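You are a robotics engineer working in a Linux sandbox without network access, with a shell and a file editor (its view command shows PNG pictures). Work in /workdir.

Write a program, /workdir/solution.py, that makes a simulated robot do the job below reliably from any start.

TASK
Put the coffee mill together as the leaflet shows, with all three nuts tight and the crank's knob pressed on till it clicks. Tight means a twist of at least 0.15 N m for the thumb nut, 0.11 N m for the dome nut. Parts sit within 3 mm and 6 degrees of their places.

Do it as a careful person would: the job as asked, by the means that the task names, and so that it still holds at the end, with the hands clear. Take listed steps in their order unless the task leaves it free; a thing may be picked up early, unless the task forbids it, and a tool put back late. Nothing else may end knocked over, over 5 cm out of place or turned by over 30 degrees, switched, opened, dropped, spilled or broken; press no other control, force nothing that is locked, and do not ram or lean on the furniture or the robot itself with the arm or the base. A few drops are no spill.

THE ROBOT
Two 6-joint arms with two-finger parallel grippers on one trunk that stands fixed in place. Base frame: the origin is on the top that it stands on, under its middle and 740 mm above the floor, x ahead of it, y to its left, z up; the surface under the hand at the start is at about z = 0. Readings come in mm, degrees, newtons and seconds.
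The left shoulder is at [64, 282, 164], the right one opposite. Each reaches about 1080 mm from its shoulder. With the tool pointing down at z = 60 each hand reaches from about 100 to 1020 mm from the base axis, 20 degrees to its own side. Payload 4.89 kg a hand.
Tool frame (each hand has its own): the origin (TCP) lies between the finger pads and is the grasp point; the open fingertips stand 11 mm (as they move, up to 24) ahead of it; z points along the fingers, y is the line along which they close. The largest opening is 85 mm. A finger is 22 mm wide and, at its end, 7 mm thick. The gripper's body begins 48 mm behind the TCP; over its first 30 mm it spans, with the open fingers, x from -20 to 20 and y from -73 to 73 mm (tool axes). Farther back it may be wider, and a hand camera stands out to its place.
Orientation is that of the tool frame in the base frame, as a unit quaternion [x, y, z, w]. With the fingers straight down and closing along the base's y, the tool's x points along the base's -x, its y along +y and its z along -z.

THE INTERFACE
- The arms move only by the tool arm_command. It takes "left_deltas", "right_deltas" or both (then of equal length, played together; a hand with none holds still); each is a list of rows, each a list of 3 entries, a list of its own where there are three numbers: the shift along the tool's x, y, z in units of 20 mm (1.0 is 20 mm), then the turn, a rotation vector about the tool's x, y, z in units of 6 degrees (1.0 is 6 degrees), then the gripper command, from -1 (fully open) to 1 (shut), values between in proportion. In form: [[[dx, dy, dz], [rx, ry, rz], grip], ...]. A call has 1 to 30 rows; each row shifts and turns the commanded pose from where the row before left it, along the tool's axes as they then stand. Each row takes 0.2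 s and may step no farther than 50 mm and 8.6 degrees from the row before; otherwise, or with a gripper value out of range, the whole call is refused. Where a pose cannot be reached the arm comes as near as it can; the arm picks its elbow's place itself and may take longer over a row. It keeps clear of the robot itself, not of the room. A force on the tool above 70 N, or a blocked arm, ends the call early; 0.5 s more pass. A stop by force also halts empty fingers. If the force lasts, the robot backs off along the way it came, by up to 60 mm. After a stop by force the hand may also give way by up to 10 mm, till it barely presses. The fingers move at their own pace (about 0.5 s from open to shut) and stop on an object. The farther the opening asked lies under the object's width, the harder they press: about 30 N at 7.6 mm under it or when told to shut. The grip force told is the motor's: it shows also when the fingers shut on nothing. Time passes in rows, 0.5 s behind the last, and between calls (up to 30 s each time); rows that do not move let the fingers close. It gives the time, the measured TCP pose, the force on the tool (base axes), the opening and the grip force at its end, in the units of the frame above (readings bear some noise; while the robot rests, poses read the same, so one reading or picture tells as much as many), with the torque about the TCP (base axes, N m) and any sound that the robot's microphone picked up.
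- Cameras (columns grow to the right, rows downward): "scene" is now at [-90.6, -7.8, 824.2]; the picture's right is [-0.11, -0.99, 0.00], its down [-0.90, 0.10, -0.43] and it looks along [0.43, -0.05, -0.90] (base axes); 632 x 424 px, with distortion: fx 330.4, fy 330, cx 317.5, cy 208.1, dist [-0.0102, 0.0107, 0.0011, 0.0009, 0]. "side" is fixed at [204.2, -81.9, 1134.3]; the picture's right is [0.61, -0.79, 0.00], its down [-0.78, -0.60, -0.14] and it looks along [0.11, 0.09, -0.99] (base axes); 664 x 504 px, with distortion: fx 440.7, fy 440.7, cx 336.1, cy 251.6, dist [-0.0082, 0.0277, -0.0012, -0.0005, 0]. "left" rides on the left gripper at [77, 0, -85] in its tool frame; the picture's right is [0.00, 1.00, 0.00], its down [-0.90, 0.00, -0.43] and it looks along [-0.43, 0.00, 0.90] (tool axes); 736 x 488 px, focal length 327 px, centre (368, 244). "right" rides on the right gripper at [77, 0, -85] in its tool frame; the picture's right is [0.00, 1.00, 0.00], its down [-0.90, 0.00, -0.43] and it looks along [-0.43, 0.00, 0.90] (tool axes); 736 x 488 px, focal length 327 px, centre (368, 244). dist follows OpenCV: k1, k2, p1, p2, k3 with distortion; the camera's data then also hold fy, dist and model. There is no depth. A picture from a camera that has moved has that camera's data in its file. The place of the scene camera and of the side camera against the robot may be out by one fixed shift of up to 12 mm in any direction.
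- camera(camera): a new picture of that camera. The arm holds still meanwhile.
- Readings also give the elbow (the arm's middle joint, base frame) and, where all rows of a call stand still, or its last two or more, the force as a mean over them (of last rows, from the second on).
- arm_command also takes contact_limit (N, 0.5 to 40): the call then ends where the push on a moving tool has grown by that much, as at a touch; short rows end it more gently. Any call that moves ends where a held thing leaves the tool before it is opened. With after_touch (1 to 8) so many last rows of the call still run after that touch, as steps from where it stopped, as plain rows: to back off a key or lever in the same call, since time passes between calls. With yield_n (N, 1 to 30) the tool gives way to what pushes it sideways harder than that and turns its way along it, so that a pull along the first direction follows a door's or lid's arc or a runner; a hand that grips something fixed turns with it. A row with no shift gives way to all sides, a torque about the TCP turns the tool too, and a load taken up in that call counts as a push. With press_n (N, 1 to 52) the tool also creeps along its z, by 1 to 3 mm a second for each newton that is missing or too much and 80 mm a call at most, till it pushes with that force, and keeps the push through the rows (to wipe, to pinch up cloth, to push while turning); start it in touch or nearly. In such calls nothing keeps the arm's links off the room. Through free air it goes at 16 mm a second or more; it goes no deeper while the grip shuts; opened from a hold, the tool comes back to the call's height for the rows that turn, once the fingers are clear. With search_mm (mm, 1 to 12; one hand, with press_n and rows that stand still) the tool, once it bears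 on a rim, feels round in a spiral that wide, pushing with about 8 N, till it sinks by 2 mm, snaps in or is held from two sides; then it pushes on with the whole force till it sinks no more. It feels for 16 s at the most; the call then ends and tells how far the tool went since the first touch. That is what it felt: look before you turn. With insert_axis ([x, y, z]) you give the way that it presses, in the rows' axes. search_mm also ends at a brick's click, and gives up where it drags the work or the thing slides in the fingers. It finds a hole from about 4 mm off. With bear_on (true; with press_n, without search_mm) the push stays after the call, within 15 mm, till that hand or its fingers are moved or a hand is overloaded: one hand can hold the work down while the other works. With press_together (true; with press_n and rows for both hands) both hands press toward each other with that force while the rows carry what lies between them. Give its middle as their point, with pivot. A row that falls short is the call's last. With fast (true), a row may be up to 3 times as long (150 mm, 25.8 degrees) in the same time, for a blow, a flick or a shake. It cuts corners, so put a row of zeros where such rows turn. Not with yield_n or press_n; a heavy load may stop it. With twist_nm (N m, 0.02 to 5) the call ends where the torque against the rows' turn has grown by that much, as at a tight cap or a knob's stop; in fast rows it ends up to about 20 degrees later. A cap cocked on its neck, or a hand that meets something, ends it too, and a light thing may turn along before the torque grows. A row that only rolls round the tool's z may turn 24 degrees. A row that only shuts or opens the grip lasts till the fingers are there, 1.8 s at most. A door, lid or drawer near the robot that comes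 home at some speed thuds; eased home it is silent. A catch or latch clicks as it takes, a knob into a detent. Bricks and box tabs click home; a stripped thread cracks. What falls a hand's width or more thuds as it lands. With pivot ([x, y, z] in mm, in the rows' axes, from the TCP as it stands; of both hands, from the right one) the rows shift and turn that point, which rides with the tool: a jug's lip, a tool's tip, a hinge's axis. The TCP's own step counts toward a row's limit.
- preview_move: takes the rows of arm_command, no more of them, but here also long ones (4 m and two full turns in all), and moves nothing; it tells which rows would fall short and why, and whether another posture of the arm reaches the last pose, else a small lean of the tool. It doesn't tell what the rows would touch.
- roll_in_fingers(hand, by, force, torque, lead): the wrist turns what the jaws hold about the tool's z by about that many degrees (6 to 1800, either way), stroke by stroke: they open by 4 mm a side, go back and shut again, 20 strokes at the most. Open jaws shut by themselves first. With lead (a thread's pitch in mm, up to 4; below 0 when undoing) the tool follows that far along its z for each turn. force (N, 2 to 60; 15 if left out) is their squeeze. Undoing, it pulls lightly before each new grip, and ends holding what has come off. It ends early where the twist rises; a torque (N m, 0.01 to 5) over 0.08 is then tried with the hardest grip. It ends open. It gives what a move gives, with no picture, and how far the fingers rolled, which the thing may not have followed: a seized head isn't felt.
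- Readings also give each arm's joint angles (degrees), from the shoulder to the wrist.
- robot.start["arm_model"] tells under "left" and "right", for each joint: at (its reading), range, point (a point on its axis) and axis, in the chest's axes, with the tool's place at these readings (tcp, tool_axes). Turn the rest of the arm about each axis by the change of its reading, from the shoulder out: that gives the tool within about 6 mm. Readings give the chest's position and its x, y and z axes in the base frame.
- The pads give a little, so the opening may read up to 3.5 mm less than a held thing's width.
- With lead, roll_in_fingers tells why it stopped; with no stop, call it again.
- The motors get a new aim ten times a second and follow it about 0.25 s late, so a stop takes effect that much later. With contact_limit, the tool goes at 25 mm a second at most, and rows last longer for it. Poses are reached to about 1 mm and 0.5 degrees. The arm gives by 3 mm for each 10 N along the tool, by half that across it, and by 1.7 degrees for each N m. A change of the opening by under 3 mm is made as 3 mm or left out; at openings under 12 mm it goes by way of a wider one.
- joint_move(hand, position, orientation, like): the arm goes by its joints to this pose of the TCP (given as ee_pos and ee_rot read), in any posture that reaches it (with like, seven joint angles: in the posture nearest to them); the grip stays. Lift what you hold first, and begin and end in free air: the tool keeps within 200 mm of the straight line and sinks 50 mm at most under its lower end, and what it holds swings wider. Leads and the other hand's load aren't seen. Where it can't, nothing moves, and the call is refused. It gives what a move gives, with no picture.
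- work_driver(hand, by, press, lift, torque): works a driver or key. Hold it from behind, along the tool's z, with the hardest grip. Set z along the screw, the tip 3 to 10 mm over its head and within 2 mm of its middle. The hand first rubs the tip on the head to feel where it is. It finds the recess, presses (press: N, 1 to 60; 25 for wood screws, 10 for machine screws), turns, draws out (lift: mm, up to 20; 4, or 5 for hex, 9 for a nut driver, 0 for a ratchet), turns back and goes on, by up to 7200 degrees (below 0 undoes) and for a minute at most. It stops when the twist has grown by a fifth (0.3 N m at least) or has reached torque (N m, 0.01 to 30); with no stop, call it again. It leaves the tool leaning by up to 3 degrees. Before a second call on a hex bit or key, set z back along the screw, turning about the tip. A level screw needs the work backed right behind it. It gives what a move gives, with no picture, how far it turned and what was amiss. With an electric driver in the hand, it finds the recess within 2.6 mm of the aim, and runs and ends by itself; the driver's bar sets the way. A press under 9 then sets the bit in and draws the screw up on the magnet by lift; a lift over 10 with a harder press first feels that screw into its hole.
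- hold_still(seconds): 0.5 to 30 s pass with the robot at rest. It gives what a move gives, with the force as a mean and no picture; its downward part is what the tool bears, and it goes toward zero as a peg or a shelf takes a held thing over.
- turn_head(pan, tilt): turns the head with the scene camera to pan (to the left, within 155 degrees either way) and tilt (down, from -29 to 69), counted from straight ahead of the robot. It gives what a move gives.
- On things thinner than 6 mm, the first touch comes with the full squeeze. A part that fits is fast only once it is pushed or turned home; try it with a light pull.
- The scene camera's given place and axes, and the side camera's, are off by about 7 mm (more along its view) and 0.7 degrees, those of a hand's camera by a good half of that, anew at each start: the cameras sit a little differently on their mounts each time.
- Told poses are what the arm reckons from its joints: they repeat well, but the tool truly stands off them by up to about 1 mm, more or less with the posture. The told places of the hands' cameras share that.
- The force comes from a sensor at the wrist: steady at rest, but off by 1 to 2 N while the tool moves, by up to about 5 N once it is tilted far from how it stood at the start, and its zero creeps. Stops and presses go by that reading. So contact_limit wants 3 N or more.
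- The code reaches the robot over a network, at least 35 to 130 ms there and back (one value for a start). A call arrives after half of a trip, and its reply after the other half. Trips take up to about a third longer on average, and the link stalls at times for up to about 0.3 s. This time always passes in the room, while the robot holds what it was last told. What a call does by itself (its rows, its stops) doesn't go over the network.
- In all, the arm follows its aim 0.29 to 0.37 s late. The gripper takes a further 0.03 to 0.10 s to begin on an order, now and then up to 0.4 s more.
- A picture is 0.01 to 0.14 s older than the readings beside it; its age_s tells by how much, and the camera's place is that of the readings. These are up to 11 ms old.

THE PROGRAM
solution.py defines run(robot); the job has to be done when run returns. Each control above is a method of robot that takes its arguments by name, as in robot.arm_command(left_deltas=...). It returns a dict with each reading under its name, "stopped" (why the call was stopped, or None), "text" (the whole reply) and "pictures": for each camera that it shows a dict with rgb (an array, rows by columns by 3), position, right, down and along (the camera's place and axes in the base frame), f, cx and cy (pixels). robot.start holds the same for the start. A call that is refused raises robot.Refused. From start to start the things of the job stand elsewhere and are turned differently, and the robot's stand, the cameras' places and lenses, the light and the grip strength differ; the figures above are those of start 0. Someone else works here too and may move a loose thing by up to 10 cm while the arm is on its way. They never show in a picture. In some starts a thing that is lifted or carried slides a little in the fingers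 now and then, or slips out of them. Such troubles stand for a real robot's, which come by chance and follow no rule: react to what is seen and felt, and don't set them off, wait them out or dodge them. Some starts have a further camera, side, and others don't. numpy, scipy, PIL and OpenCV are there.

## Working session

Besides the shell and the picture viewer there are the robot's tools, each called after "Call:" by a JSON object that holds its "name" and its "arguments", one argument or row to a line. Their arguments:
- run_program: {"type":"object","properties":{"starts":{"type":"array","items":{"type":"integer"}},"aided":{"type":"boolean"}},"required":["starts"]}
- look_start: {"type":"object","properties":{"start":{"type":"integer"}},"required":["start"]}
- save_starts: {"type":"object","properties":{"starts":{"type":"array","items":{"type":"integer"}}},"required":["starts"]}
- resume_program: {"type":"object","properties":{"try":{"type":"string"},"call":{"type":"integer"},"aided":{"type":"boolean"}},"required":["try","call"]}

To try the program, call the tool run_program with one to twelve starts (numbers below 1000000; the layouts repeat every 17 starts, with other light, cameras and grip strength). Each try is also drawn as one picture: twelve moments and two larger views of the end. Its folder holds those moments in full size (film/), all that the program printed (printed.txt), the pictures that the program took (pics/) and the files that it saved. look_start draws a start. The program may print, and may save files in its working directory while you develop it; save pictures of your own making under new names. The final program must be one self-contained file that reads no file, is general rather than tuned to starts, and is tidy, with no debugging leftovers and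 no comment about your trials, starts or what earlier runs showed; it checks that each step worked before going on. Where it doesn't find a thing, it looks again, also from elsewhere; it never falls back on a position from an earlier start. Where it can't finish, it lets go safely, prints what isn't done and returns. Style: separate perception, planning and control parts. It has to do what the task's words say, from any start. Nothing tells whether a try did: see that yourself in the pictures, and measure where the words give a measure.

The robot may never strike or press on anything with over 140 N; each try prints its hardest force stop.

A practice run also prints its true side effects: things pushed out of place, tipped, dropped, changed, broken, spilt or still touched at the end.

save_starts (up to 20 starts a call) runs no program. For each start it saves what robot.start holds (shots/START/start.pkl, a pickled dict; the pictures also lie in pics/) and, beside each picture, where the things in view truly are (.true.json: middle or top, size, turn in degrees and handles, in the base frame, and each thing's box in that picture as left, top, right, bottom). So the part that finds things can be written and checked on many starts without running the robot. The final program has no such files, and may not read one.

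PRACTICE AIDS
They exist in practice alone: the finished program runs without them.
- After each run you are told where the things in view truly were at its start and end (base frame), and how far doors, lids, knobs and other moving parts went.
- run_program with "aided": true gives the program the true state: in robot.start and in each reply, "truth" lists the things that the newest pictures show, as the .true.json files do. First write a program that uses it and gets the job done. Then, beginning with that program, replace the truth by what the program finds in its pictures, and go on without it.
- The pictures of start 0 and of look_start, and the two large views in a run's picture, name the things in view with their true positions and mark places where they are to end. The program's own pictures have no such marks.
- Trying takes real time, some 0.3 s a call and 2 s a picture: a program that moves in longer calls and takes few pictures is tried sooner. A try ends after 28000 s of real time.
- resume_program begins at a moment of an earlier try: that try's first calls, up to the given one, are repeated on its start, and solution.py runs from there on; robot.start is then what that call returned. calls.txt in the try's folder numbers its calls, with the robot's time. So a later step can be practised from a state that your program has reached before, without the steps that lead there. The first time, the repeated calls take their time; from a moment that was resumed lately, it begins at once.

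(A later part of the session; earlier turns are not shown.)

```bash
cd /workdir && cat src/35_search.py src/40_planning.py
```

```text
TALL = 280.0
DEBUG = None


class Overview:
    """Pictures laid over one another on level planes over a rectangle of the table."""
    RIM = 48

    def __init__(self, pictures, low, high):
        self.pictures, self.chart, self.layers = pictures, Chart(2.0, low, high), {}
        self.wide = Chart(2.0, np.subtract(low, 2 * self.RIM), np.add(high, 2 * self.RIM + 2))

    def layer(self, height):
        """The two channels of the mean edge field at this height."""
        if height not in self.layers:
            masks = [picture.laid(picture.clear, self.wide, height)[..., None] > 0.99 for picture in self.pictures]
            field = sum(edge_field(picture.laid(picture.tones, self.wide, height), 0.06) * mask
                        for picture, mask in zip(self.pictures, masks))
            self.layers[height] = cv2.split(cv2.GaussianBlur(np.float32(field / (sum(masks) + 0.7)), (0, 0), 0.7))
        return self.layers[height]

    def response(self, points, tangents):
        """For each cell, how well the pictures' edges run along these edges if they are put there."""
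        total, (rows, columns) = np.zeros(self.chart.shape, np.float32), self.chart.shape
        weights = doubled(unit(tangents[:, :2]) * [1, -1]) / len(points)
        for (i, j), z, pair in zip(np.round(points[:, :2] / 2).astype(int) + self.RIM, points[:, 2], weights):
            for plane, weight in zip(self.layer(5 * round(z / 5)), pair):
                cv2.scaleAdd(plane[i:i + rows, j:j + columns], weight, total, total)
        return total

    def likely_places(self, kind, rest):
        """Where the part's view from above fits, best first, as a level frame at its middle and its pose."""
        rest = shift(*-apply(rest, kind.solid.middle)[:2]) @ rest
        points, tangents = kind.solid.edges(apply(inverse(rest), (0, 0, 5000)))
        few = np.random.default_rng(0).permutation(len(points))[:90]
        points, tangents = apply(rest, points[few]), tangents[few] @ rest[:3, :3].T
        step = min(20.0, 230 / np.linalg.norm(points[:, :2], axis=1).max())
        yaws = np.arange(0, kind.period or 360, step) if kind.period or abs(rest[2, 2]) < 0.95 else np.zeros(1)
        peaks = []
        for sector in np.array_split(yaws, min(len(yaws), 6)):
            responses = np.array([self.response(apply(turn("z", yaw), points), apply(turn("z", yaw), tangents))
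                                  for yaw in sector])
            best = responses.max(axis=0)
            tops = (best == cv2.dilate(best, np.ones((11, 11), np.uint8))) & (best > 0.1)
            peaks += zip(-best[tops], *self.chart.places[tops].T, sector[responses[:, tops].argmax(axis=0)])
        return ((flat_pose(*peak[1:]), flat_pose(*peak[1:]) @ rest) for peak in sorted(peaks))

    def find(self, kind, known, rests):
        """The pose of a part of this kind that lies clear of the `known` things; None if none is seen."""
        others = [(thing.kind.solid, thing.pose) for thing in known]
        taken = np.zeros(self.chart.shape, np.uint8)
        for solid, pose in others:
            cells = np.transpose(self.chart.cells(apply(pose, solid.skin[::7]))[::-1])
            cv2.fillConvexPoly(taken, cv2.convexHull(cells.astype(np.int32)), 1)
        span, best = np.arange(-3, 3.1, 1.0), (0.36, None)
        for rest in rests:
            turns = bool(kind.period) or abs(rest[2, 2]) < 0.95
            clear = (place for place in self.likely_places(kind, rest)
                     if taken[self.chart.cells(apply(place[1], kind.solid.skin[::50]))].mean() < 0.15)
            alike = (place for place in itertools.islice(clear, 60)
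                     if miscolour(kind, place[1], self.pictures, others) < 0.25)
            for frame, pose in itertools.islice(alike, 6):
                match = Match([(kind.solid, pose)], frame, self.pictures, others)
                match.scan(span, span, 0, 0, 0, 2 * span[::2] if turns else 0).refine((2, 2, 0.1, 0, 0, 2 * turns))
                score = match.rate().support - miscolour(kind, match.pose, self.pictures, others)
                if DEBUG: print('      ',kind.name,round(rest[2,2]),frame[:2,3].round(),round(yaw_of(frame)),'%.2f %.2f'%(match.support,score))
                if score > best[0] and match.share > 0.5:
                    best = (score, match.pose)
        if DEBUG is not None: self.score=best[0]
        return best[1]


def miscolour(kind, pose, pictures, others):
    """How little the colour at this pose, taken against the table round it, is that of the kind: 0 to about 1."""
    skin = apply(pose, kind.solid.skin[::len(kind.solid.skin) // 100])
    middle, angles = skin.mean(axis=0), np.linspace(0, 2 * np.pi, 40)
    radius = np.linalg.norm((skin - middle)[:, :2], axis=1).max() + 14
    ring = middle * [1, 1, 0] + radius * np.c_[np.cos(angles), np.sin(angles), 0 * angles]
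    points, body = np.vstack([0.85 * skin + 0.15 * middle, ring]), np.arange(len(skin) + len(ring)) < len(skin)
    differences = []
    for picture in pictures:
        pixels, eye = picture.pixels(points), picture.pose[:3, 3]
        seen = sample(picture.clear, pixels[None])[0] > 0.99
        for solid, place in others + [(kind.solid, pose)] if seen.any() else ():
            hidden = solid.hides(apply(inverse(place), points), apply(inverse(place), eye))
            seen &= ~hidden | (body & (place is pose))
        if seen[body].mean() > 0.5 and seen[~body].mean() > 0.2:
            tones = sample(picture.tones, pixels[None])[0]
            differences.append(np.median(tones[seen & body], axis=0) - np.median(tones[seen & ~body], axis=0))
    if not differences:
        return 1.0
    red, green, blue = np.median(differences, axis=0)
    misses = np.abs(np.subtract((green, red - green, blue - green), kind.tint)) / (0.3, 0.08, 0.07)
    return 0.12 * np.linalg.norm(np.maximum(misses - 0.7, 0))


def bare_share(pictures, things, chart):
    """For each cell the share of its views that show the table's own colour, and how many views it has."""
    middle = Chart(8.0, (100, -450), (450, 450))
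    chromas = [np.log(rgb[..., ::2] / rgb[..., 1:2]) for rgb in
               (cv2.GaussianBlur(picture.rgb.astype(np.float32), (0, 0), 1.2) + 3 for picture in pictures)]
    samples = [p.laid(chroma, middle, 0)[p.laid(p.clear, middle, 0) > 0.99] for p, chroma in zip(pictures, chromas)]
    bare, counted, views = np.zeros((3, *chart.shape), np.float32)
    for picture, chroma in zip(pictures, chromas):
        table = np.median(np.vstack([part for p, part in zip(pictures, samples) if p.mount is picture.mount]), axis=0)
        uncovered = picture.clear.copy()
        for thing in things:
            pixels = np.clip(picture.pixels(apply(thing.pose, thing.kind.solid.skin[::7])), -3000, 3000)
            cv2.fillConvexPoly(uncovered, cv2.convexHull(pixels.astype(np.int32)), 0)
        valid = picture.laid(cv2.erode(uncovered, np.ones((11, 11), np.uint8)), chart, 0) > 0.99
        bare += valid * picture.laid(np.all(np.abs(chroma - table) < (0.11, 0.14), axis=2).astype(np.float32), chart, 0)
        counted += valid
        views += picture.laid(picture.clear, chart, 0) > 0.99
    return np.where(counted > 0, bare / np.maximum(counted, 1), 1.0), views


def obstacle_heights(pictures, things, chart):
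    """How high, cell by cell, whatever is not one of the `things` may reach.

    Small things near the parts are taken to be low, all else to be tall, with a front that leans back as a leaflet's.
    """
    share, views = bare_share(pictures, things, chart)
    x, y = np.moveaxis(chart.places, -1, 0)

    def square(size):
        return np.ones((int(size / chart.cell) | 1,) * 2, np.uint8)

    covered = cv2.morphologyEx(np.uint8((share < 0.4) | (views == 0) & (x > 250)), cv2.MORPH_OPEN, square(7))
    big = cv2.morphologyEx(cv2.morphologyEx(covered, cv2.MORPH_CLOSE, square(20)), cv2.MORPH_OPEN, square(90))
    front = ndimage.minimum_filter1d(np.where(big & (x > 250), x, np.inf).min(axis=0), len(square(60)))
    leaflets = (ndimage.maximum_filter1d(big & (x > 250), 1).cumsum(axis=0) > 0) * np.clip(4 + 2.7 * (x - front), 0, TALL)
    sides = [thing.pose[1, 3] for thing in things]
    small = np.where((y > min(sides) - 150) & (y < max(sides) + 150), 55, TALL)
    return np.where(leaflets > 0, leaflets, cv2.dilate(covered, square(9)) * (cv2.dilate(big & (x > 250), square(14)) == 0) * small).astype(np.float32)


# =============================================================================
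# Planning
# =============================================================================

class Kinematics:
    """Closed-form kinematics of one arm, elbow up and wrist down."""
    UPPER, FORE, OFFSET, WRIST, TOOL = 425.0, 392.0, 134.0, 100.0, 242.0
    LIMITS = np.array([[-165, 165], [-90, 107], [10, 160], [-60, 265], [22, 158], [-170, 170]], float)

    def __init__(self, start, hand):
        self.side = -1.0 if hand == "left" else 1.0
        self.shoulder = np.add(start["arm_model"][hand]["point"][0], start["chest position"])

    def solve(self, pose):
        """Joint angles for a tool pose, or None where it is out of reach."""
        x_axis, z_axis = pose[:3, 0], pose[:3, 2]
        wrist = pose[:3, 3] - self.TOOL * z_axis - self.shoulder
        radius = np.hypot(wrist[0], wrist[1])
        if radius < self.OFFSET + 40:
            return None
        heading = np.arctan2(wrist[1], wrist[0]) - np.arcsin(self.side * self.OFFSET / radius)
        ahead = np.array([np.cos(heading), np.sin(heading), 0.0])
        across = np.array([-ahead[1], ahead[0], 0.0])
        roll = np.arcsin(np.clip(-self.side * z_axis @ across, -1, 1))
        pitch = np.arctan2(-z_axis @ ahead, -z_axis[2])
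        link = np.cos(pitch) * ahead - [0, 0, np.sin(pitch)]
        out, up = (wrist - self.WRIST * link) @ ahead, (wrist - self.WRIST * link)[2]
        bend = (out ** 2 + up ** 2 - self.UPPER ** 2 - self.FORE ** 2) / (2 * self.UPPER * self.FORE)
        if abs(bend) > 1:
            return None
        elbow = np.arccos(bend)
        lift = np.arctan2(out, up) - np.arctan2(self.FORE * np.sin(elbow), self.UPPER + self.FORE * bend)
        spin = np.arctan2(link @ pose[:3, 1], -link @ x_axis)
        joints = np.degrees([self.side * heading, lift, elbow, lift + elbow - pitch, np.pi / 2 + roll, self.side * spin])
        inside = np.all(joints >= self.LIMITS[:, 0]) and np.all(joints <= self.LIMITS[:, 1])
        return joints if inside else None

    def frames(self, joints):
        """Frames at the shoulder, the elbow, the three joints of the wrist and the tool."""
        base, lift, elbow, nod, roll, spin = joints
        shoulder = shift(*self.shoulder) @ turn("z", self.side * base)
        fore = shoulder @ turn("y", lift) @ shift(z=self.UPPER) @ turn("y", elbow)
        first = fore @ shift(z=self.FORE) @ turn("y", -nod)
        second = first @ shift(y=self.side * self.OFFSET)
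        third = second @ shift(x=self.WRIST) @ turn("x", self.side * (90 - roll)) @ turn("y", 180)
        return shoulder, fore, first, second, third, third @ turn("z", self.side * spin) @ shift(z=self.TOOL)

    def links(self, joints):
        """The arm as capsules, one row each: two ends and a radius.  Rows 0 to 2 are base, shoulder and upper arm."""
        frames = self.frames(joints)
        shoulder, elbow, first, second, third = (frame[:3, 3] for frame in frames[:5])
        out = self.side * frames[0][:3, 1]
        hand = apply(frames[5], [(0, 0, -262), (0, 0, -170), (0, 0, -170), (0, 0, -100), (0, -50, -65), (0, 50, -65),
                                 (0, -47, -40), (0, -47, 3), (0, 47, -40), (0, 47, 3), (-44, 0, -105), (80, 0, -98)])
        ends = np.vstack([shoulder * [1, 1, 0], shoulder, shoulder, shoulder + 150 * out, shoulder + 138 * out,
                          elbow + 138 * out, elbow + 150 * out, elbow, elbow, first, first, second, second, third, hand])
        return np.c_[ends.reshape(-1, 6), [65, 62, 48, 62, 40, 42, 42, 40, 40, 24, 12, 12, 22]]


def capsule_gap(these, those):
    """The narrowest gap between two sets of capsules."""
    points, radii = beads(these)
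    offsets, runs = points[:, None] - those[:, :3], those[:, 3:6] - those[:, :3]
    along = np.clip((offsets * runs).sum(-1) / (runs * runs).sum(-1), 0, 1)
    return (np.linalg.norm(offsets - along[..., None] * runs, axis=-1) - radii[:, None] - those[:, 6]).min()


class Room:
    """How high whatever stands on the table reaches, cell by cell; a hand is clear where it stays above that."""
    CHART = Chart(1.5, (-150, -720), (780, 720))
    BOOM = np.array([[-5.0, 0, 108, -100, 0, 825, 0]])

    def __init__(self, fixed, things, depth):
        self.heights, self.depth, self.grown = fixed.copy(), depth, {}
        for thing in things:
            points = apply(thing.pose, thing.kind.solid.skin)
            np.maximum.at(self.heights, self.CHART.cells(points), points[:, 2].astype(np.float32))

    @classmethod
    def mast(cls):
        x, y = np.moveaxis(cls.CHART.places, -1, 0)
        return np.maximum(48 * (np.hypot(x, y) < 52), 108 * ((np.abs(x) < 74) & (np.abs(y) < 29))).astype(np.float32)

    def sinks(self, points, margin):
        """How deep each point lies in things that are grown sideways by `margin`."""
        if margin not in self.grown:
            size = 2 * int(round(margin / self.CHART.cell)) + 1
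            self.grown[margin] = cv2.dilate(self.heights, cv2.getStructuringElement(cv2.MORPH_ELLIPSE, (size, size)))
        return self.grown[margin][self.CHART.cells(points)] - points[..., 2]

    def crowding(self, tools, gap):
        """For each tool pose a cost that grows as the hand nears something; infinite where it would touch."""
        tools = np.asarray(tools, np.float32)
        points = Gripper.skin(round(gap)) @ tools[:, :3, :3].transpose(0, 2, 1) + tools[:, None, :3, 3]
        cost = sum(np.minimum((self.sinks(points - [0, 0, drop], wide) > 0).sum(axis=1) ** 0.5 / 12, 1.5) * weight
                   for wide, drop, weight in ((8, 0, 1.0), (20, 0, 0.5)))
        touches = (self.sinks(points, 3).max(axis=1) > -0.6) | (points[..., 0].max(axis=1) > self.depth)
        return np.where(touches, np.inf, cost)


class Reach:
    """Judges the poses of one arm while the other, given by its links, stands still."""

    def __init__(self, kinematics, other, room):
        self.kinematics, self.other, self.room = kinematics, other, room

    def strain(self, joints):
        """A cost that grows as the arm nears the robot, the room or its limits; infinite where it cannot go."""
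        if joints is None:
            return np.inf
        links = self.kinematics.links(joints)
        wrist, radii = beads(links[4:8])
        if (wrist[:, 0] + radii).max() > self.room.depth or self.room.sinks(wrist - [0, 0, 55], 45).max() > 0:
            return np.inf
        gap = min(capsule_gap(links[2:], self.other) - 8, capsule_gap(links[5:], links[:3]),
                  capsule_gap(links[3:], Room.BOOM) - 5)
        limits = Kinematics.LIMITS
        play = min((joints - limits[:, 0]).min(), (limits[:, 1] - joints).min())
        return np.inf if gap < 24 else max(0.0, 1 - (gap - 24) / 30) * 3 + max(0.0, 1 - play / 12)

    def effort(self, tools):
        """The greatest strain over poses that lie near one another, and the joints at the first."""
        first, worst = self.kinematics.solve(tools[0]), 0.0
        for tool in tools:
            joints = self.kinematics.solve(tool)
            worst = max(worst, self.strain(joints))
            if worst == np.inf or np.abs(joints - first).max() > 90:
                return np.inf, None
        return worst, first

    def stretch(self, tools):
        """How many of these poses the arm can run through from the first on, and the greatest strain on the way."""
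        worst, last = 0.0, self.kinematics.solve(tools[0])
        for count, tool in enumerate(tools):
            joints = self.kinematics.solve(tool)
            if self.strain(joints) == np.inf or np.abs(joints - last).max() > 30:
                return count, worst
            worst, last = max(worst, self.strain(joints)), joints
        return len(tools), worst

    def passable(self, joints, skin):
        """Whether the arm, with the points `skin` riding on its tool, has a wide berth in each of these postures."""
        for posture in joints:
            points = apply(self.kinematics.frames(posture)[5], skin)
            if (self.room.sinks(points, 20).max() > -14 or points[:, 0].max() > self.room.depth
                    or self.strain(posture) == np.inf):
                return False
        return True

    def route(self, start, end, skin):
        """Legs from `start` to `end`: straight up, across by the joints, straight down."""
        side = -self.kinematics.side
        places = [(x, side * y, 300) for x, y in ((400, 150), (380, 300), (300, 60), (340, 420))]
        inward = [[shift(*(place - pose[:3, 3])) @ pose for pose in (start, end)] for place in places]
        detours = ([[]] + [[pose] for pair in inward for pose in pair] + inward
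                   + [[tool_pose(place, yaw)] for place in places for yaw in (0, 90, -90)])
        for detour in detours:
            for height in np.arange(min(start[2, 3], end[2, 3]), 441, 20):
                stops = [raised(pose, max(0, height - pose[2, 3])) for pose in [start] + detour + [end]]
                corners = [self.kinematics.solve(pose) for pose in stops]
                if any(corner is None for corner in corners):
                    continue
                joints = np.vstack([np.linspace(a, b, 2 + int(np.abs(b - a).max() / 3))
                                    for a, b in zip(corners, corners[1:])])
                if self.passable(joints[[0, -1, len(joints) // 2]], skin) and self.passable(joints, skin):
                    return [between(start, stops[0], 48), self.sweep(corners), between(stops[-1], end, 48)]
        return None

    def sweep(self, corners):
        """Tool poses, one row apart, on the way through these postures."""
        fine = [self.kinematics.frames(joints)[5] for a, b in zip(corners, corners[1:])
                for joints in np.linspace(a, b, 2 + int(np.abs(b - a).max() * 1.5))]
        poses = [fine[0]]
        for pose, following in zip(fine[1:], fine[2:]):
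            step = inverse(poses[-1]) @ following
            if np.linalg.norm(step[:3, 3]) > 47 or np.trace(step) - 2 < 2 * np.cos(np.radians(8.2)):
                poses.append(pose)
        return poses[1:] + [fine[-1]]


class Stop:
    """Places to take a part from or to put it, as (pose, cost) pairs, and how the arms can hold it there.

    `way` are shifts in the base frame that the hand has to be able to make from there.
    """

    def __init__(self, places, room, reaches, way=((0, 0, 70),)):
        self.places, self.room, self.reaches = sorted(places, key=lambda place: place[1]), room, reaches
        self.way, self.known = [shift(*step) for step in ((0, 0, 0),) + tuple(way)], {}

    def holds(self, grasp):
        """For each arm that can, the ways to use this grasp here, as (cost, joints, pose of the part)."""
        if grasp not in self.known:
            found = self.known[grasp] = {}
            places = [(pose, cost) for pose, cost in self.places if grasp.suits(pose)][:120]
            costs = self.room.crowding([pose @ grasp.tool for pose, _ in places], grasp.opening) if places else []
            for cost, k in sorted((a + places[k][1], k) for k, a in enumerate(costs) if a < np.inf):
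                for arm, reach in self.reaches.items():
                    if len(found.get(arm, ())) < 24:
                        strain, joints = reach.effort([step @ places[k][0] @ grasp.tool for step in self.way])
                        if strain < np.inf:
                            found.setdefault(arm, []).append((cost + strain, joints, places[k][0]))
        return self.known[grasp]


class Transfer(typing.NamedTuple):
    """A planned pick and place: the arm, its grasp, the part's pose when taken and when set down."""
    cost: float
    arm: object
    grasp: Grasp
    source: np.ndarray
    goal: np.ndarray


def cheapest_transfer(source, target, grasps):
    """The best way from one Stop to another with one of the grasps; None if there is none."""
    best = None
    for grasp in grasps:
        if best is not None and grasp.cost > best.cost - 1.0:
            break
        for arm, picks in source.holds(grasp).items():
            places = target.holds(grasp).get(arm, ())
            for (first, taking, start), (second, setting, goal) in itertools.product(picks, places):
                travel = np.abs(taking - arm.joints).max() + np.abs(setting - taking).max()
                cost = grasp.cost + first + second + travel / 200 + 0.3 * arm.parked
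                if best is None or cost < best.cost:
                    best = Transfer(cost, arm, grasp, start, goal)
    return best


class Errand:
    """Plans the moves of one part while all else stands still.

    `room` holds all else; `spare` also holds the places that are kept free; `near` is where it is wanted.
    """

    def __init__(self, thing, room, spare, reaches, near):
        self.thing, self.kind, self.room, self.spare, self.reaches, self.near = (
            thing, thing.kind, room, spare, reaches, near)
        self.here = self.stop([(thing.pose, 0.0)])

    def stop(self, places):
        return Stop([(pose @ spin, cost) for pose, cost in places for spin in self.kind.spins_in(pose)],
                    self.room, self.reaches)

    def within_reach(self):
        return any(self.here.holds(grasp) for grasp in self.kind.grasps)

    def free_spots(self, rest):
        """Places, best first, where the part can lie in pose `rest` with room all round and in easy reach."""
        solid, spots = self.kind.solid, []
        outline = apply(rest, solid.skin[::len(solid.skin) // 150]) * [1, 1, 0]
        yaws = np.arange(0, self.kind.period or 360, 30) if self.kind.period or abs(rest[2, 2]) < 0.95 else [0]
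        for x, y, yaw in itertools.product(np.arange(230, self.room.depth - 110, 25), np.arange(-450, 451, 25), yaws):
            pose = flat_pose(x, y, yaw) @ shift(*-outline.mean(axis=0))
            points, place = apply(pose, outline), pose[:2, 3]
            if np.hypot(x - 60, abs(y) - 420) > 285 and self.spare.sinks(points, 20).max() <= 0:
                crowded = sum((self.spare.sinks(points, margin) > 0).mean() ** 0.3 for margin in (32, 45))
                travel = np.linalg.norm(place - self.thing.pose[:2, 3]) + np.linalg.norm(place - self.near)
                spots.append((pose @ rest, crowded + travel / 500 + abs(x - 340) / 300, (x, y, yaw)))
        chosen = []
        for pose, cost, (x, y, yaw) in sorted(spots, key=lambda spot: spot[1]):
            if all(yaw != other[2] or np.hypot(x - other[0], y - other[1]) > 55 for other in chosen):
                chosen.append((x, y, yaw))
                yield pose, cost

    def aside(self):
        """A transfer to any free spot."""
        for rest in self.kind.rests_toward(self.thing.pose):
            plan = cheapest_transfer(self.here, self.stop(itertools.islice(self.free_spots(rest), 60)), self.kind.grasps)
            if plan is not None:
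                return plan
        return None

    def relay(self, target, grasps):
        """A transfer to a spot from which the part can go on to `target`, at once or by further spots."""
        for rest in self.kind.rests_toward(self.thing.pose):
            onward = ((pose, cost, cheapest_transfer(self.stop([(pose, 0.0)]), target, grasps))
                      for pose, cost in itertools.islice(self.free_spots(rest), 150))
            spots = ((pose, cost + 0.7 * plan.cost) for pose, cost, plan in onward if plan is not None)
            target, grasps = self.stop(itertools.islice(spots, 120 // len(self.kind.spins_in(rest)) // 2 + 4)), self.kind.grasps
            plan = cheapest_transfer(self.here, target, grasps)
            if plan is not None:
                return plan
        return None


def footprint(low, high, step=10.0):
    """Points all over a rectangle on the table."""
    axes = [np.linspace(a, b, 2 + int((b - a) / step)) for a, b in zip(low[:2], high[:2])]
    return np.stack(np.meshgrid(*axes, [0.0]), -1).reshape(-1, 3)


def stands(case, loose, room):
    """Poses for the case with a lane for the drawer before it, best first, each with the parts that are in the way."""
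    under = footprint((-66, -66), (66, 66))
    lane = footprint((-56, -205), (56, -66))
    rooms = [Room(np.zeros_like(room.heights), [thing], room.depth) for thing in loose]
    grid = itertools.product(np.arange(260, room.depth - 200, 20), np.arange(-100, 101, 20), np.arange(0, 360, 15))
    poses = np.array([case.footing] + [flat_pose(*place) for place in grid])
    under, lane = (points @ poses[:, :3, :3].transpose(0, 2, 1) + poses[:, None, :3, 3] for points in (under, lane))
    costs = np.hypot(poses[:, 0, 3] - 330, poses[:, 1, 3]) / 200
    costs[1:] += 1.2 + np.abs([wrap(yaw_of(pose) - yaw_of(poses[0])) for pose in poses[1:]]) / 500
    costs[(room.sinks(under, 20).max(axis=1) > 0) | (room.sinks(lane, 20).max(axis=1) > 0)] = np.inf
    blocked = []
    for thing, alone in zip(loose, rooms):
        covered = alone.sinks(under, 20).max(axis=1) > 0
        covered[0] = False
        in_lane = alone.sinks(lane, 45 if alone.heights.max() > 60 else 14).max(axis=1) > 0
        blocked.append(covered | (in_lane & (thing.kind is not DRAWER)))
    costs += np.sum(blocked, axis=0)
    for k in np.argsort(costs)[:np.isfinite(costs).sum()]:
        yield poses[k], [thing for thing, flags in zip(loose, blocked) if flags[k]]
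```

```bash
cd /workdir && cat src/50_arm.py src/60_hands.py
```

```text
# =============================================================================
# Control
# =============================================================================

class Arm:
    """One arm: sends its commands and keeps track of where it was told to be."""
    STROKE = 312.0

    def __init__(self, robot, hand):
        self.robot, self.hand = robot, hand
        self.kinematics, self.mount = Kinematics(robot.start, hand), Mount()
        self.parking = tool_pose((420, -460 * self.kinematics.side, 380))
        self.read(robot.start)
        self.aim, self.opening, self.grasp, self.taken = self.pose, 85.0, None, None

    def read(self, reply):
        reading = {key[len(self.hand) + 1:]: value for key, value in reply.items() if key.startswith(self.hand)}
        self.pose = shift(*reading["ee_pos"])
        self.pose[:3, :3] = Rotation.from_quat(reading["ee_rot"]).as_matrix()
        self.force, self.moment = np.array(reading["contact_force"]), np.array(reading["moment"])
        self.gap, self.joints = reading["finger_gap"], np.delete(reading["joint angles"], 2)
        self.stopped, self.text = reply.get("stopped"), reply.get("text", "")

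    @property
    def parked(self):
        return np.linalg.norm(self.aim[:3, 3] - self.parking[:3, 3]) < 10

    @property
    def wound(self):
        """How far the wrist is rolled from its middle, in the sense that tightens a nut."""
        return self.kinematics.side * self.joints[5]

    def heard(self, sound):
        return any(line.startswith("heard") and sound in line for line in self.text.splitlines())

    def play(self, poses, **options):
        """Runs the tool through these poses; tells whether it got to the last."""
        for first in range(0, len(poses), 30):
            rows = []
            for pose in poses[first:first + 30]:
                step, self.aim = untwist(inverse(self.aim) @ pose).round(6), pose
                rows.append([list(step[:3] / 20), list(step[3:] / 6), float(1 - self.opening / 42.5)])
            self.read(self.robot.arm_command(**{self.hand + "_deltas": rows}, **options))
            if not (self.stopped or options or self.on_aim(1 + np.abs(rows[-1][:2]).max())):
                self.read(self.robot.hold_still(seconds=0.7))
            if self.stopped or not self.on_aim(1 + np.abs(rows[-1][:2]).max()):
                self.aim = self.pose
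                return False
        return True

    def on_aim(self, slack):
        miss = untwist(inverse(self.aim) @ self.pose)
        return np.linalg.norm(miss[:3]) < 3.5 * slack and np.linalg.norm(miss[3:]) < 2.5 * slack

    def move(self, *poses):
        stops = [self.aim, *poses]
        return self.play([pose for a, b in zip(stops, stops[1:]) for pose in between(a, b)] + stops[-1:])

    def feel(self, *poses, force=5.0, step=5.0):
        """Moves slowly through the poses and stops at a touch; tells whether it got to the last.

        The tool rests a little off its aim; the same offset is taken out of the new aims.
        """
        lag = np.clip(self.aim[:3, 3] - self.pose[:3, 3], -1.2, 1.2)
        stops = [self.aim] + [shift(*lag) @ pose for pose in poses]
        return self.play([pose for a, b in zip(stops, stops[1:]) for pose in between(a, b, step)], contact_limit=force)

    def press(self, force, poses=None, **options):
        """Pushes straight down, standing still otherwise or going through the poses."""
        axis = [float(value) for value in -self.aim[2, :3]]
        self.play(poses or [self.aim] * 3, press_n=force, insert_axis=axis, **options)
        self.aim = self.pose

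    def jaws(self, opening):
        self.opening = float(np.clip(opening, 0, 85))
        self.play([self.aim])

    def spin(self, degrees, opening, first=None, **options):
        """Sets the jaws, goes to the pose `first` if one is given, and rolls the wrist."""
        self.opening, start = opening, self.aim if first is None else first
        angles = np.linspace(0, degrees, 2 + int(abs(degrees) / 23.9))
        return self.play([self.aim] + [start @ turn("z", angle) for angle in angles], **options)

    def roll(self, degrees, **options):
        self.read(self.robot.roll_in_fingers(hand=self.hand, by=degrees, **options))
        self.aim, self.opening = self.pose, float(np.clip(self.gap, 0, 85))

    def look(self):
        picture = Picture(self.robot.camera(camera=self.hand)["pictures"][self.hand], self.mount, self.gap)
        self.pose = picture.tool
        return picture


class Lost(StepFailed):
    """A part is not where it was thought to be."""

    def __init__(self, thing, why):
        super().__init__(f"the {thing.kind.name} {why}")
        self.thing = thing


class Workshop:
    """Both arms and what is known of the table; moves, takes and sets down parts."""
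    STATIONS = [(380, -460, -150), (460, -340, 30), (420, -160, 30), (380, 80, 0), (300, -280, 150)]

    def __init__(self, robot):
        self.robot, self.arms = robot, [Arm(robot, hand) for hand in HANDS]
        self.things, self.reserved, self.fixed, self.depth = [], [], Room.mast(), 610.0

    def one(self, kind):
        return next(thing for thing in self.things if thing.kind is kind)

    def other(self, arm):
        return self.arms[arm is self.arms[0]]

    def load(self, arm):
        return next((thing for thing in self.things if thing.holder is arm), None)

    def group(self, thing):
        """The thing and all that is fitted to it."""
        return [thing] + [part for part in self.things if part.holder is thing]

    def scenery(self, without=()):
        return [(thing.kind.solid, thing.pose) for thing in self.things if thing not in without]

    def room(self, without=(), extra=()):
        standing = [thing for thing in self.things if thing not in without and thing.holder not in self.arms]
        return Room(self.fixed, standing + list(extra), self.depth)

    def reaches(self, room):
        """For each arm, what it can reach while the other is parked."""
        parked = {arm: arm.kinematics.links(arm.kinematics.solve(arm.parking)) for arm in self.arms}
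        return {arm: Reach(arm.kinematics, parked[self.other(arm)], room) for arm in self.arms}

    # -- moving ---------------------------------------------------------------

    def travel(self, arm, pose, opening=None, alone=True):
        """Takes the tool to `pose` over everything on the table; if `alone`, the other arm is parked first."""
        other, load = self.other(arm), self.load(arm)
        if alone and not other.parked:
            self.travel(other, other.parking, alone=False)
        skin = Gripper.skin(round(max(arm.gap, opening or 0)))[::2]
        if load:
            skin = np.vstack([skin, apply(load.local, load.kind.solid.skin[::len(load.kind.solid.skin) // 300])])
        legs = Reach(arm.kinematics, other.kinematics.links(other.joints), self.room()).route(arm.aim, pose, skin)
        if legs is None:
            raise StepFailed(f"the {arm.hand} arm has no clear way to {pose[:3, 3].round()}")
        arrived = True
        if opening is not None and abs(opening - arm.opening) > 1:
            if legs[0][-1][2, 3] > arm.aim[2, 3] + 2:
                arrived = arm.play(legs.pop(0))
            arm.opening = opening if arrived else arm.opening
        arrived = arrived and arm.play([pose for leg in legs for pose in leg + leg[-1:]] + [pose])
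        self.check_hold(arm)
        if not arrived:
            raise StepFailed(f"the {arm.hand} arm stopped on its way: {arm.stopped or 'it fell short'}")

    def survey(self):
        """Pictures of the whole table from above, by both hands."""
        pictures = []
        for arm in sorted(self.arms, key=lambda arm: arm.parked):
            for x, y, yaw in self.STATIONS:
                self.travel(arm, tool_pose((x, arm.kinematics.side * y, 330), arm.kinematics.side * yaw, -25), 85)
                pictures.append(arm.look())
        return pictures

    def hover(self, point, opening=None, arms=None):
        """Brings the handiest arm over a point, fingers down; returns that arm."""
        reaches, options = self.reaches(self.room()), []
        for arm, yaw, lean in itertools.product(arms or self.arms, range(0, 360, 15), (0, 20, -20, 40, -40)):
            pose = tool_pose(point, yaw, lean)
            strain, joints = reaches[arm].effort([pose])
            if strain < np.inf and reaches[arm].passable([joints], Gripper.skin(85)[::4]):
                busy = arm.parked + 5 * bool(self.load(arm))
                options.append((strain + busy + abs(lean) / 10 + np.abs(joints - arm.joints).max() / 200, arm, pose))
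        if not options:
            raise StepFailed(f"no arm reaches {np.round(point)}")
        _, arm, pose = min(options, key=lambda option: option[0])
        self.travel(arm, pose, None if self.load(arm) else opening)
        return arm

    def look_round(self, arm, point):
        """Three pictures with the open hand over a point, the wrist turned between them."""
        middle = arm.kinematics.solve(tool_pose(point, 90 * arm.kinematics.side))
        if middle is None:
            raise StepFailed(f"the {arm.hand} arm does not reach {np.round(point)}")
        pictures = []
        for spin in np.array([-70, 0, 70]) * (-1 if arm.joints[5] > 0 else 1):
            self.travel(arm, arm.kinematics.frames(np.r_[middle[:5], spin])[5], 85)
            pictures.append(arm.look())
        return pictures

    def check_hold(self, arm):
        load = self.load(arm)
        if load and arm.gap < max(arm.grasp.width - 6, 0.25 * arm.grasp.width):
            load.hand_to(None)
            raise Lost(load, "slipped out of the fingers")

    # -- measuring ------------------------------------------------------------

    def spot(self, thing, pictures, within=8.0):
        """Measures a thing that stands on the table, with all that is fitted to it; tells whether it was seen."""
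        group = self.group(thing)
        members = [(part.kind.solid, part.pose) for part in group]
        turns = bool(thing.kind.period) or abs(thing.pose[2, 2]) < 0.95
        span = np.arange(-within, within + 0.1, 1.0)
        match = Match(members, thing.footing, pictures, self.scenery(group))
        match.scan(span, span, 0, 0, 0, np.linspace(-0.8, 0.8, 7) * within if turns else 0)
        match.refine((2, 2, 0.3 if thing.kind is CASE else 0.1, 0, 0, 2 * turns)).rate()
        seen = match.support > 0.35 and match.share > 0.1
        if seen:
            thing.local = match.pose
        return seen

    def in_fingers(self, arm, picture):
        """A match for the held part that moves along the pads, along their closing line and upward."""
        load, middle = self.load(arm), apply(arm.pose, arm.grasp.middle)
        return Match([(load.kind.solid, load.pose)], shift(*middle) @ turn("z", tool_yaw(arm.pose)), [picture])

    def gauge_gripped(self, arm):
        """Measures where the fingers have taken a part that still stands."""
        load = self.load(arm)
        match = self.in_fingers(arm, arm.look()).scan(np.arange(-4, 4.1, 0.5), 0, 0, 0, 0, 0, blur=1.0)
        match.refine((1, 0.3, 0, 0, 0, 0.5 * bool(load.kind.period)), (3, 2, 2, 1.5)).rate()
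        if match.support > 0.3:
            load.hand_to(arm, match.pose)
        arm.taken = load.local

    def gauge_carried(self, arm, picture):
        """Measures whether the part has slid down or swung in the fingers; tells whether it has by much."""
        load = self.load(arm)
        spin = 0.3 * bool(load.kind.period)
        firm = self.in_fingers(arm, picture).refine((0.15, 0.2, 0.15, 0, 0.1, spin), (2, 2, 1.5, 1.5)).rate()
        slid = self.in_fingers(arm, picture)
        slid.scan(0, 0, np.arange(-12, 2.1, 0.5), 0, np.arange(-14, 14.1, 2.0), 0, blur=1.0)
        slid.refine((0.2, 0.2, 1.5, 0.3, 1.5, spin), (3, 2, 2, 1.5)).rate()
        match = slid if slid.support > firm.support + 0.08 else firm
        if match.support > 0.3:
            load.hand_to(arm, match.pose)
        drift = untwist(inverse(arm.taken) @ load.local)
        return np.linalg.norm(drift[:3]) > 2.5 or np.linalg.norm(drift[3:5]) > 3

    # -- taking and setting down ----------------------------------------------

    def grip(self, arm, thing, grasp, height):
        """Comes down from `height` over the grasp and shuts the fingers there; returns the tool pose it aimed at."""
        tool = thing.pose @ grasp.tool
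        arm.feel(raised(tool, height), tool, force=8.0)
        if arm.pose[2, 3] > tool[2, 3] + 2.5:
            arm.move(raised(tool, height))
            raise Lost(thing, "is not free: the fingers met something on their way down")
        arm.jaws(0)
        arm.grasp, gap = grasp, arm.gap
        if not max(grasp.width - 4, 0.25 * grasp.width) < gap < grasp.width + 2:
            arm.jaws(grasp.opening)
            arm.move(raised(tool, height))
            raise Lost(thing, f"is not as it seemed: the fingers closed to {gap:.1f} mm on it")
        return tool

    def take(self, thing, plan):
        """Grips the thing as planned, after a last look at it."""
        arm, grasp = plan.arm, plan.grasp
        thing.local = plan.source
        tool = thing.pose @ grasp.tool
        top = apply(thing.pose, thing.kind.solid.skin)[:, 2].max()
        height = np.clip(top + 45 - tool[2, 3], 40, 80)
        self.travel(arm, raised(tool, height), grasp.opening)
        if not self.spot(thing, [arm.look()]):
            raise Lost(thing, "is no longer in its place")
        off = self.grip(arm, thing, grasp, height)[:3, 3]
        off = apply(inverse(arm.pose), off)
        thing.holder, thing.local = arm, shift(off[0], 0, off[2]) @ inverse(grasp.tool)
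        self.gauge_gripped(arm)

    def release(self, arm, holder=None, pose=None):
        self.load(arm).hand_to(holder, pose)
        arm.jaws(arm.grasp.opening)

    def set_down(self, arm, goal):
        """Stands what the arm holds on the table."""
        thing = self.load(arm)
        self.travel(arm, raised(goal, 25) @ inverse(thing.local))
        self.gauge_carried(arm, arm.look())
        arm.feel(raised(goal, 12) @ inverse(thing.local), raised(goal, -5) @ inverse(thing.local),
                 force=8.0 if thing.kind is CASE else 4.0)
        self.check_hold(arm)
        if thing.pose[2, 3] - goal[2, 3] > 10:
            raise Lost(thing, "came down on something")
        self.release(arm, None, goal)

    def carry(self, thing, plan):
        self.take(thing, plan)
        self.set_down(plan.arm, plan.goal)

    def put_away(self, arm):
        """Sets what the arm holds on a free spot."""
        thing = self.load(arm)
        errand = self.errand(thing)
        for rest in thing.kind.rests:
            holds = errand.stop(itertools.islice(errand.free_spots(rest), 60)).holds(arm.grasp).get(arm)
            if holds:
                return self.set_down(arm, min(holds, key=lambda hold: hold[0])[2])
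        raise StepFailed(f"there is no free spot for the {thing.kind.name}")

    # -- fetching -------------------------------------------------------------

    def errand(self, thing, without=(), extra=()):
        """Planning for one part, as if the things in `without` were gone and those in `extra` were there."""
        room = self.room([thing, *without], extra)
        spare = self.room([thing, *without], [*extra, *self.reserved])
        return Errand(thing, room, spare, self.reaches(room), self.one(CASE).pose[:2, 3])

    def make_room(self, thing):
        """Moves away a neighbour that keeps the hands from the thing."""
        loose = [part for part in self.things if part.holder is None and part is not thing and part.kind is not CASE]
        loose.sort(key=lambda part: np.linalg.norm(part.pose[:2, 3] - thing.pose[:2, 3]))
        for count in range(1, 4):
            if self.errand(thing, loose[:count]).within_reach():
                for part in reversed(loose[:count]):
                    plan = self.errand(part).aside()
                    if plan is not None:
                        return self.carry(part, plan)
        raise StepFailed(f"no hand can get at the {thing.kind.name}")

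    def move_aside(self, thing):
        for _ in range(4):
            plan = self.errand(thing).aside()
            if plan is not None:
                return self.carry(thing, plan)
            self.make_room(thing)
        raise StepFailed(f"there is no free spot for the {thing.kind.name}")

    def fetch(self, thing, grasps, places, way, arms=None):
        """Takes the thing so that it can be brought to one of the places at the mill, by other spots if need be."""
        for attempt in range(6):
            errand = self.errand(thing)
            reaches = {arm: errand.reaches[arm] for arm in arms or self.arms}
            target = Stop(places, self.room([thing] + self.group(self.one(CASE))), reaches, way)
            if not any(target.holds(grasp) for grasp in grasps):
                break
            plan = cheapest_transfer(errand.here, target, grasps) if thing.upright else None
            relay = errand.relay(target, grasps) if plan is None or plan.cost - plan.grasp.cost > 5 + attempt else None
            if relay is not None:
                self.carry(thing, relay)
            elif plan is not None:
                self.take(thing, plan)
                return plan
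            else:
                self.make_room(thing)
        raise StepFailed(f"no hand can bring the {thing.kind.name} to its place")
```

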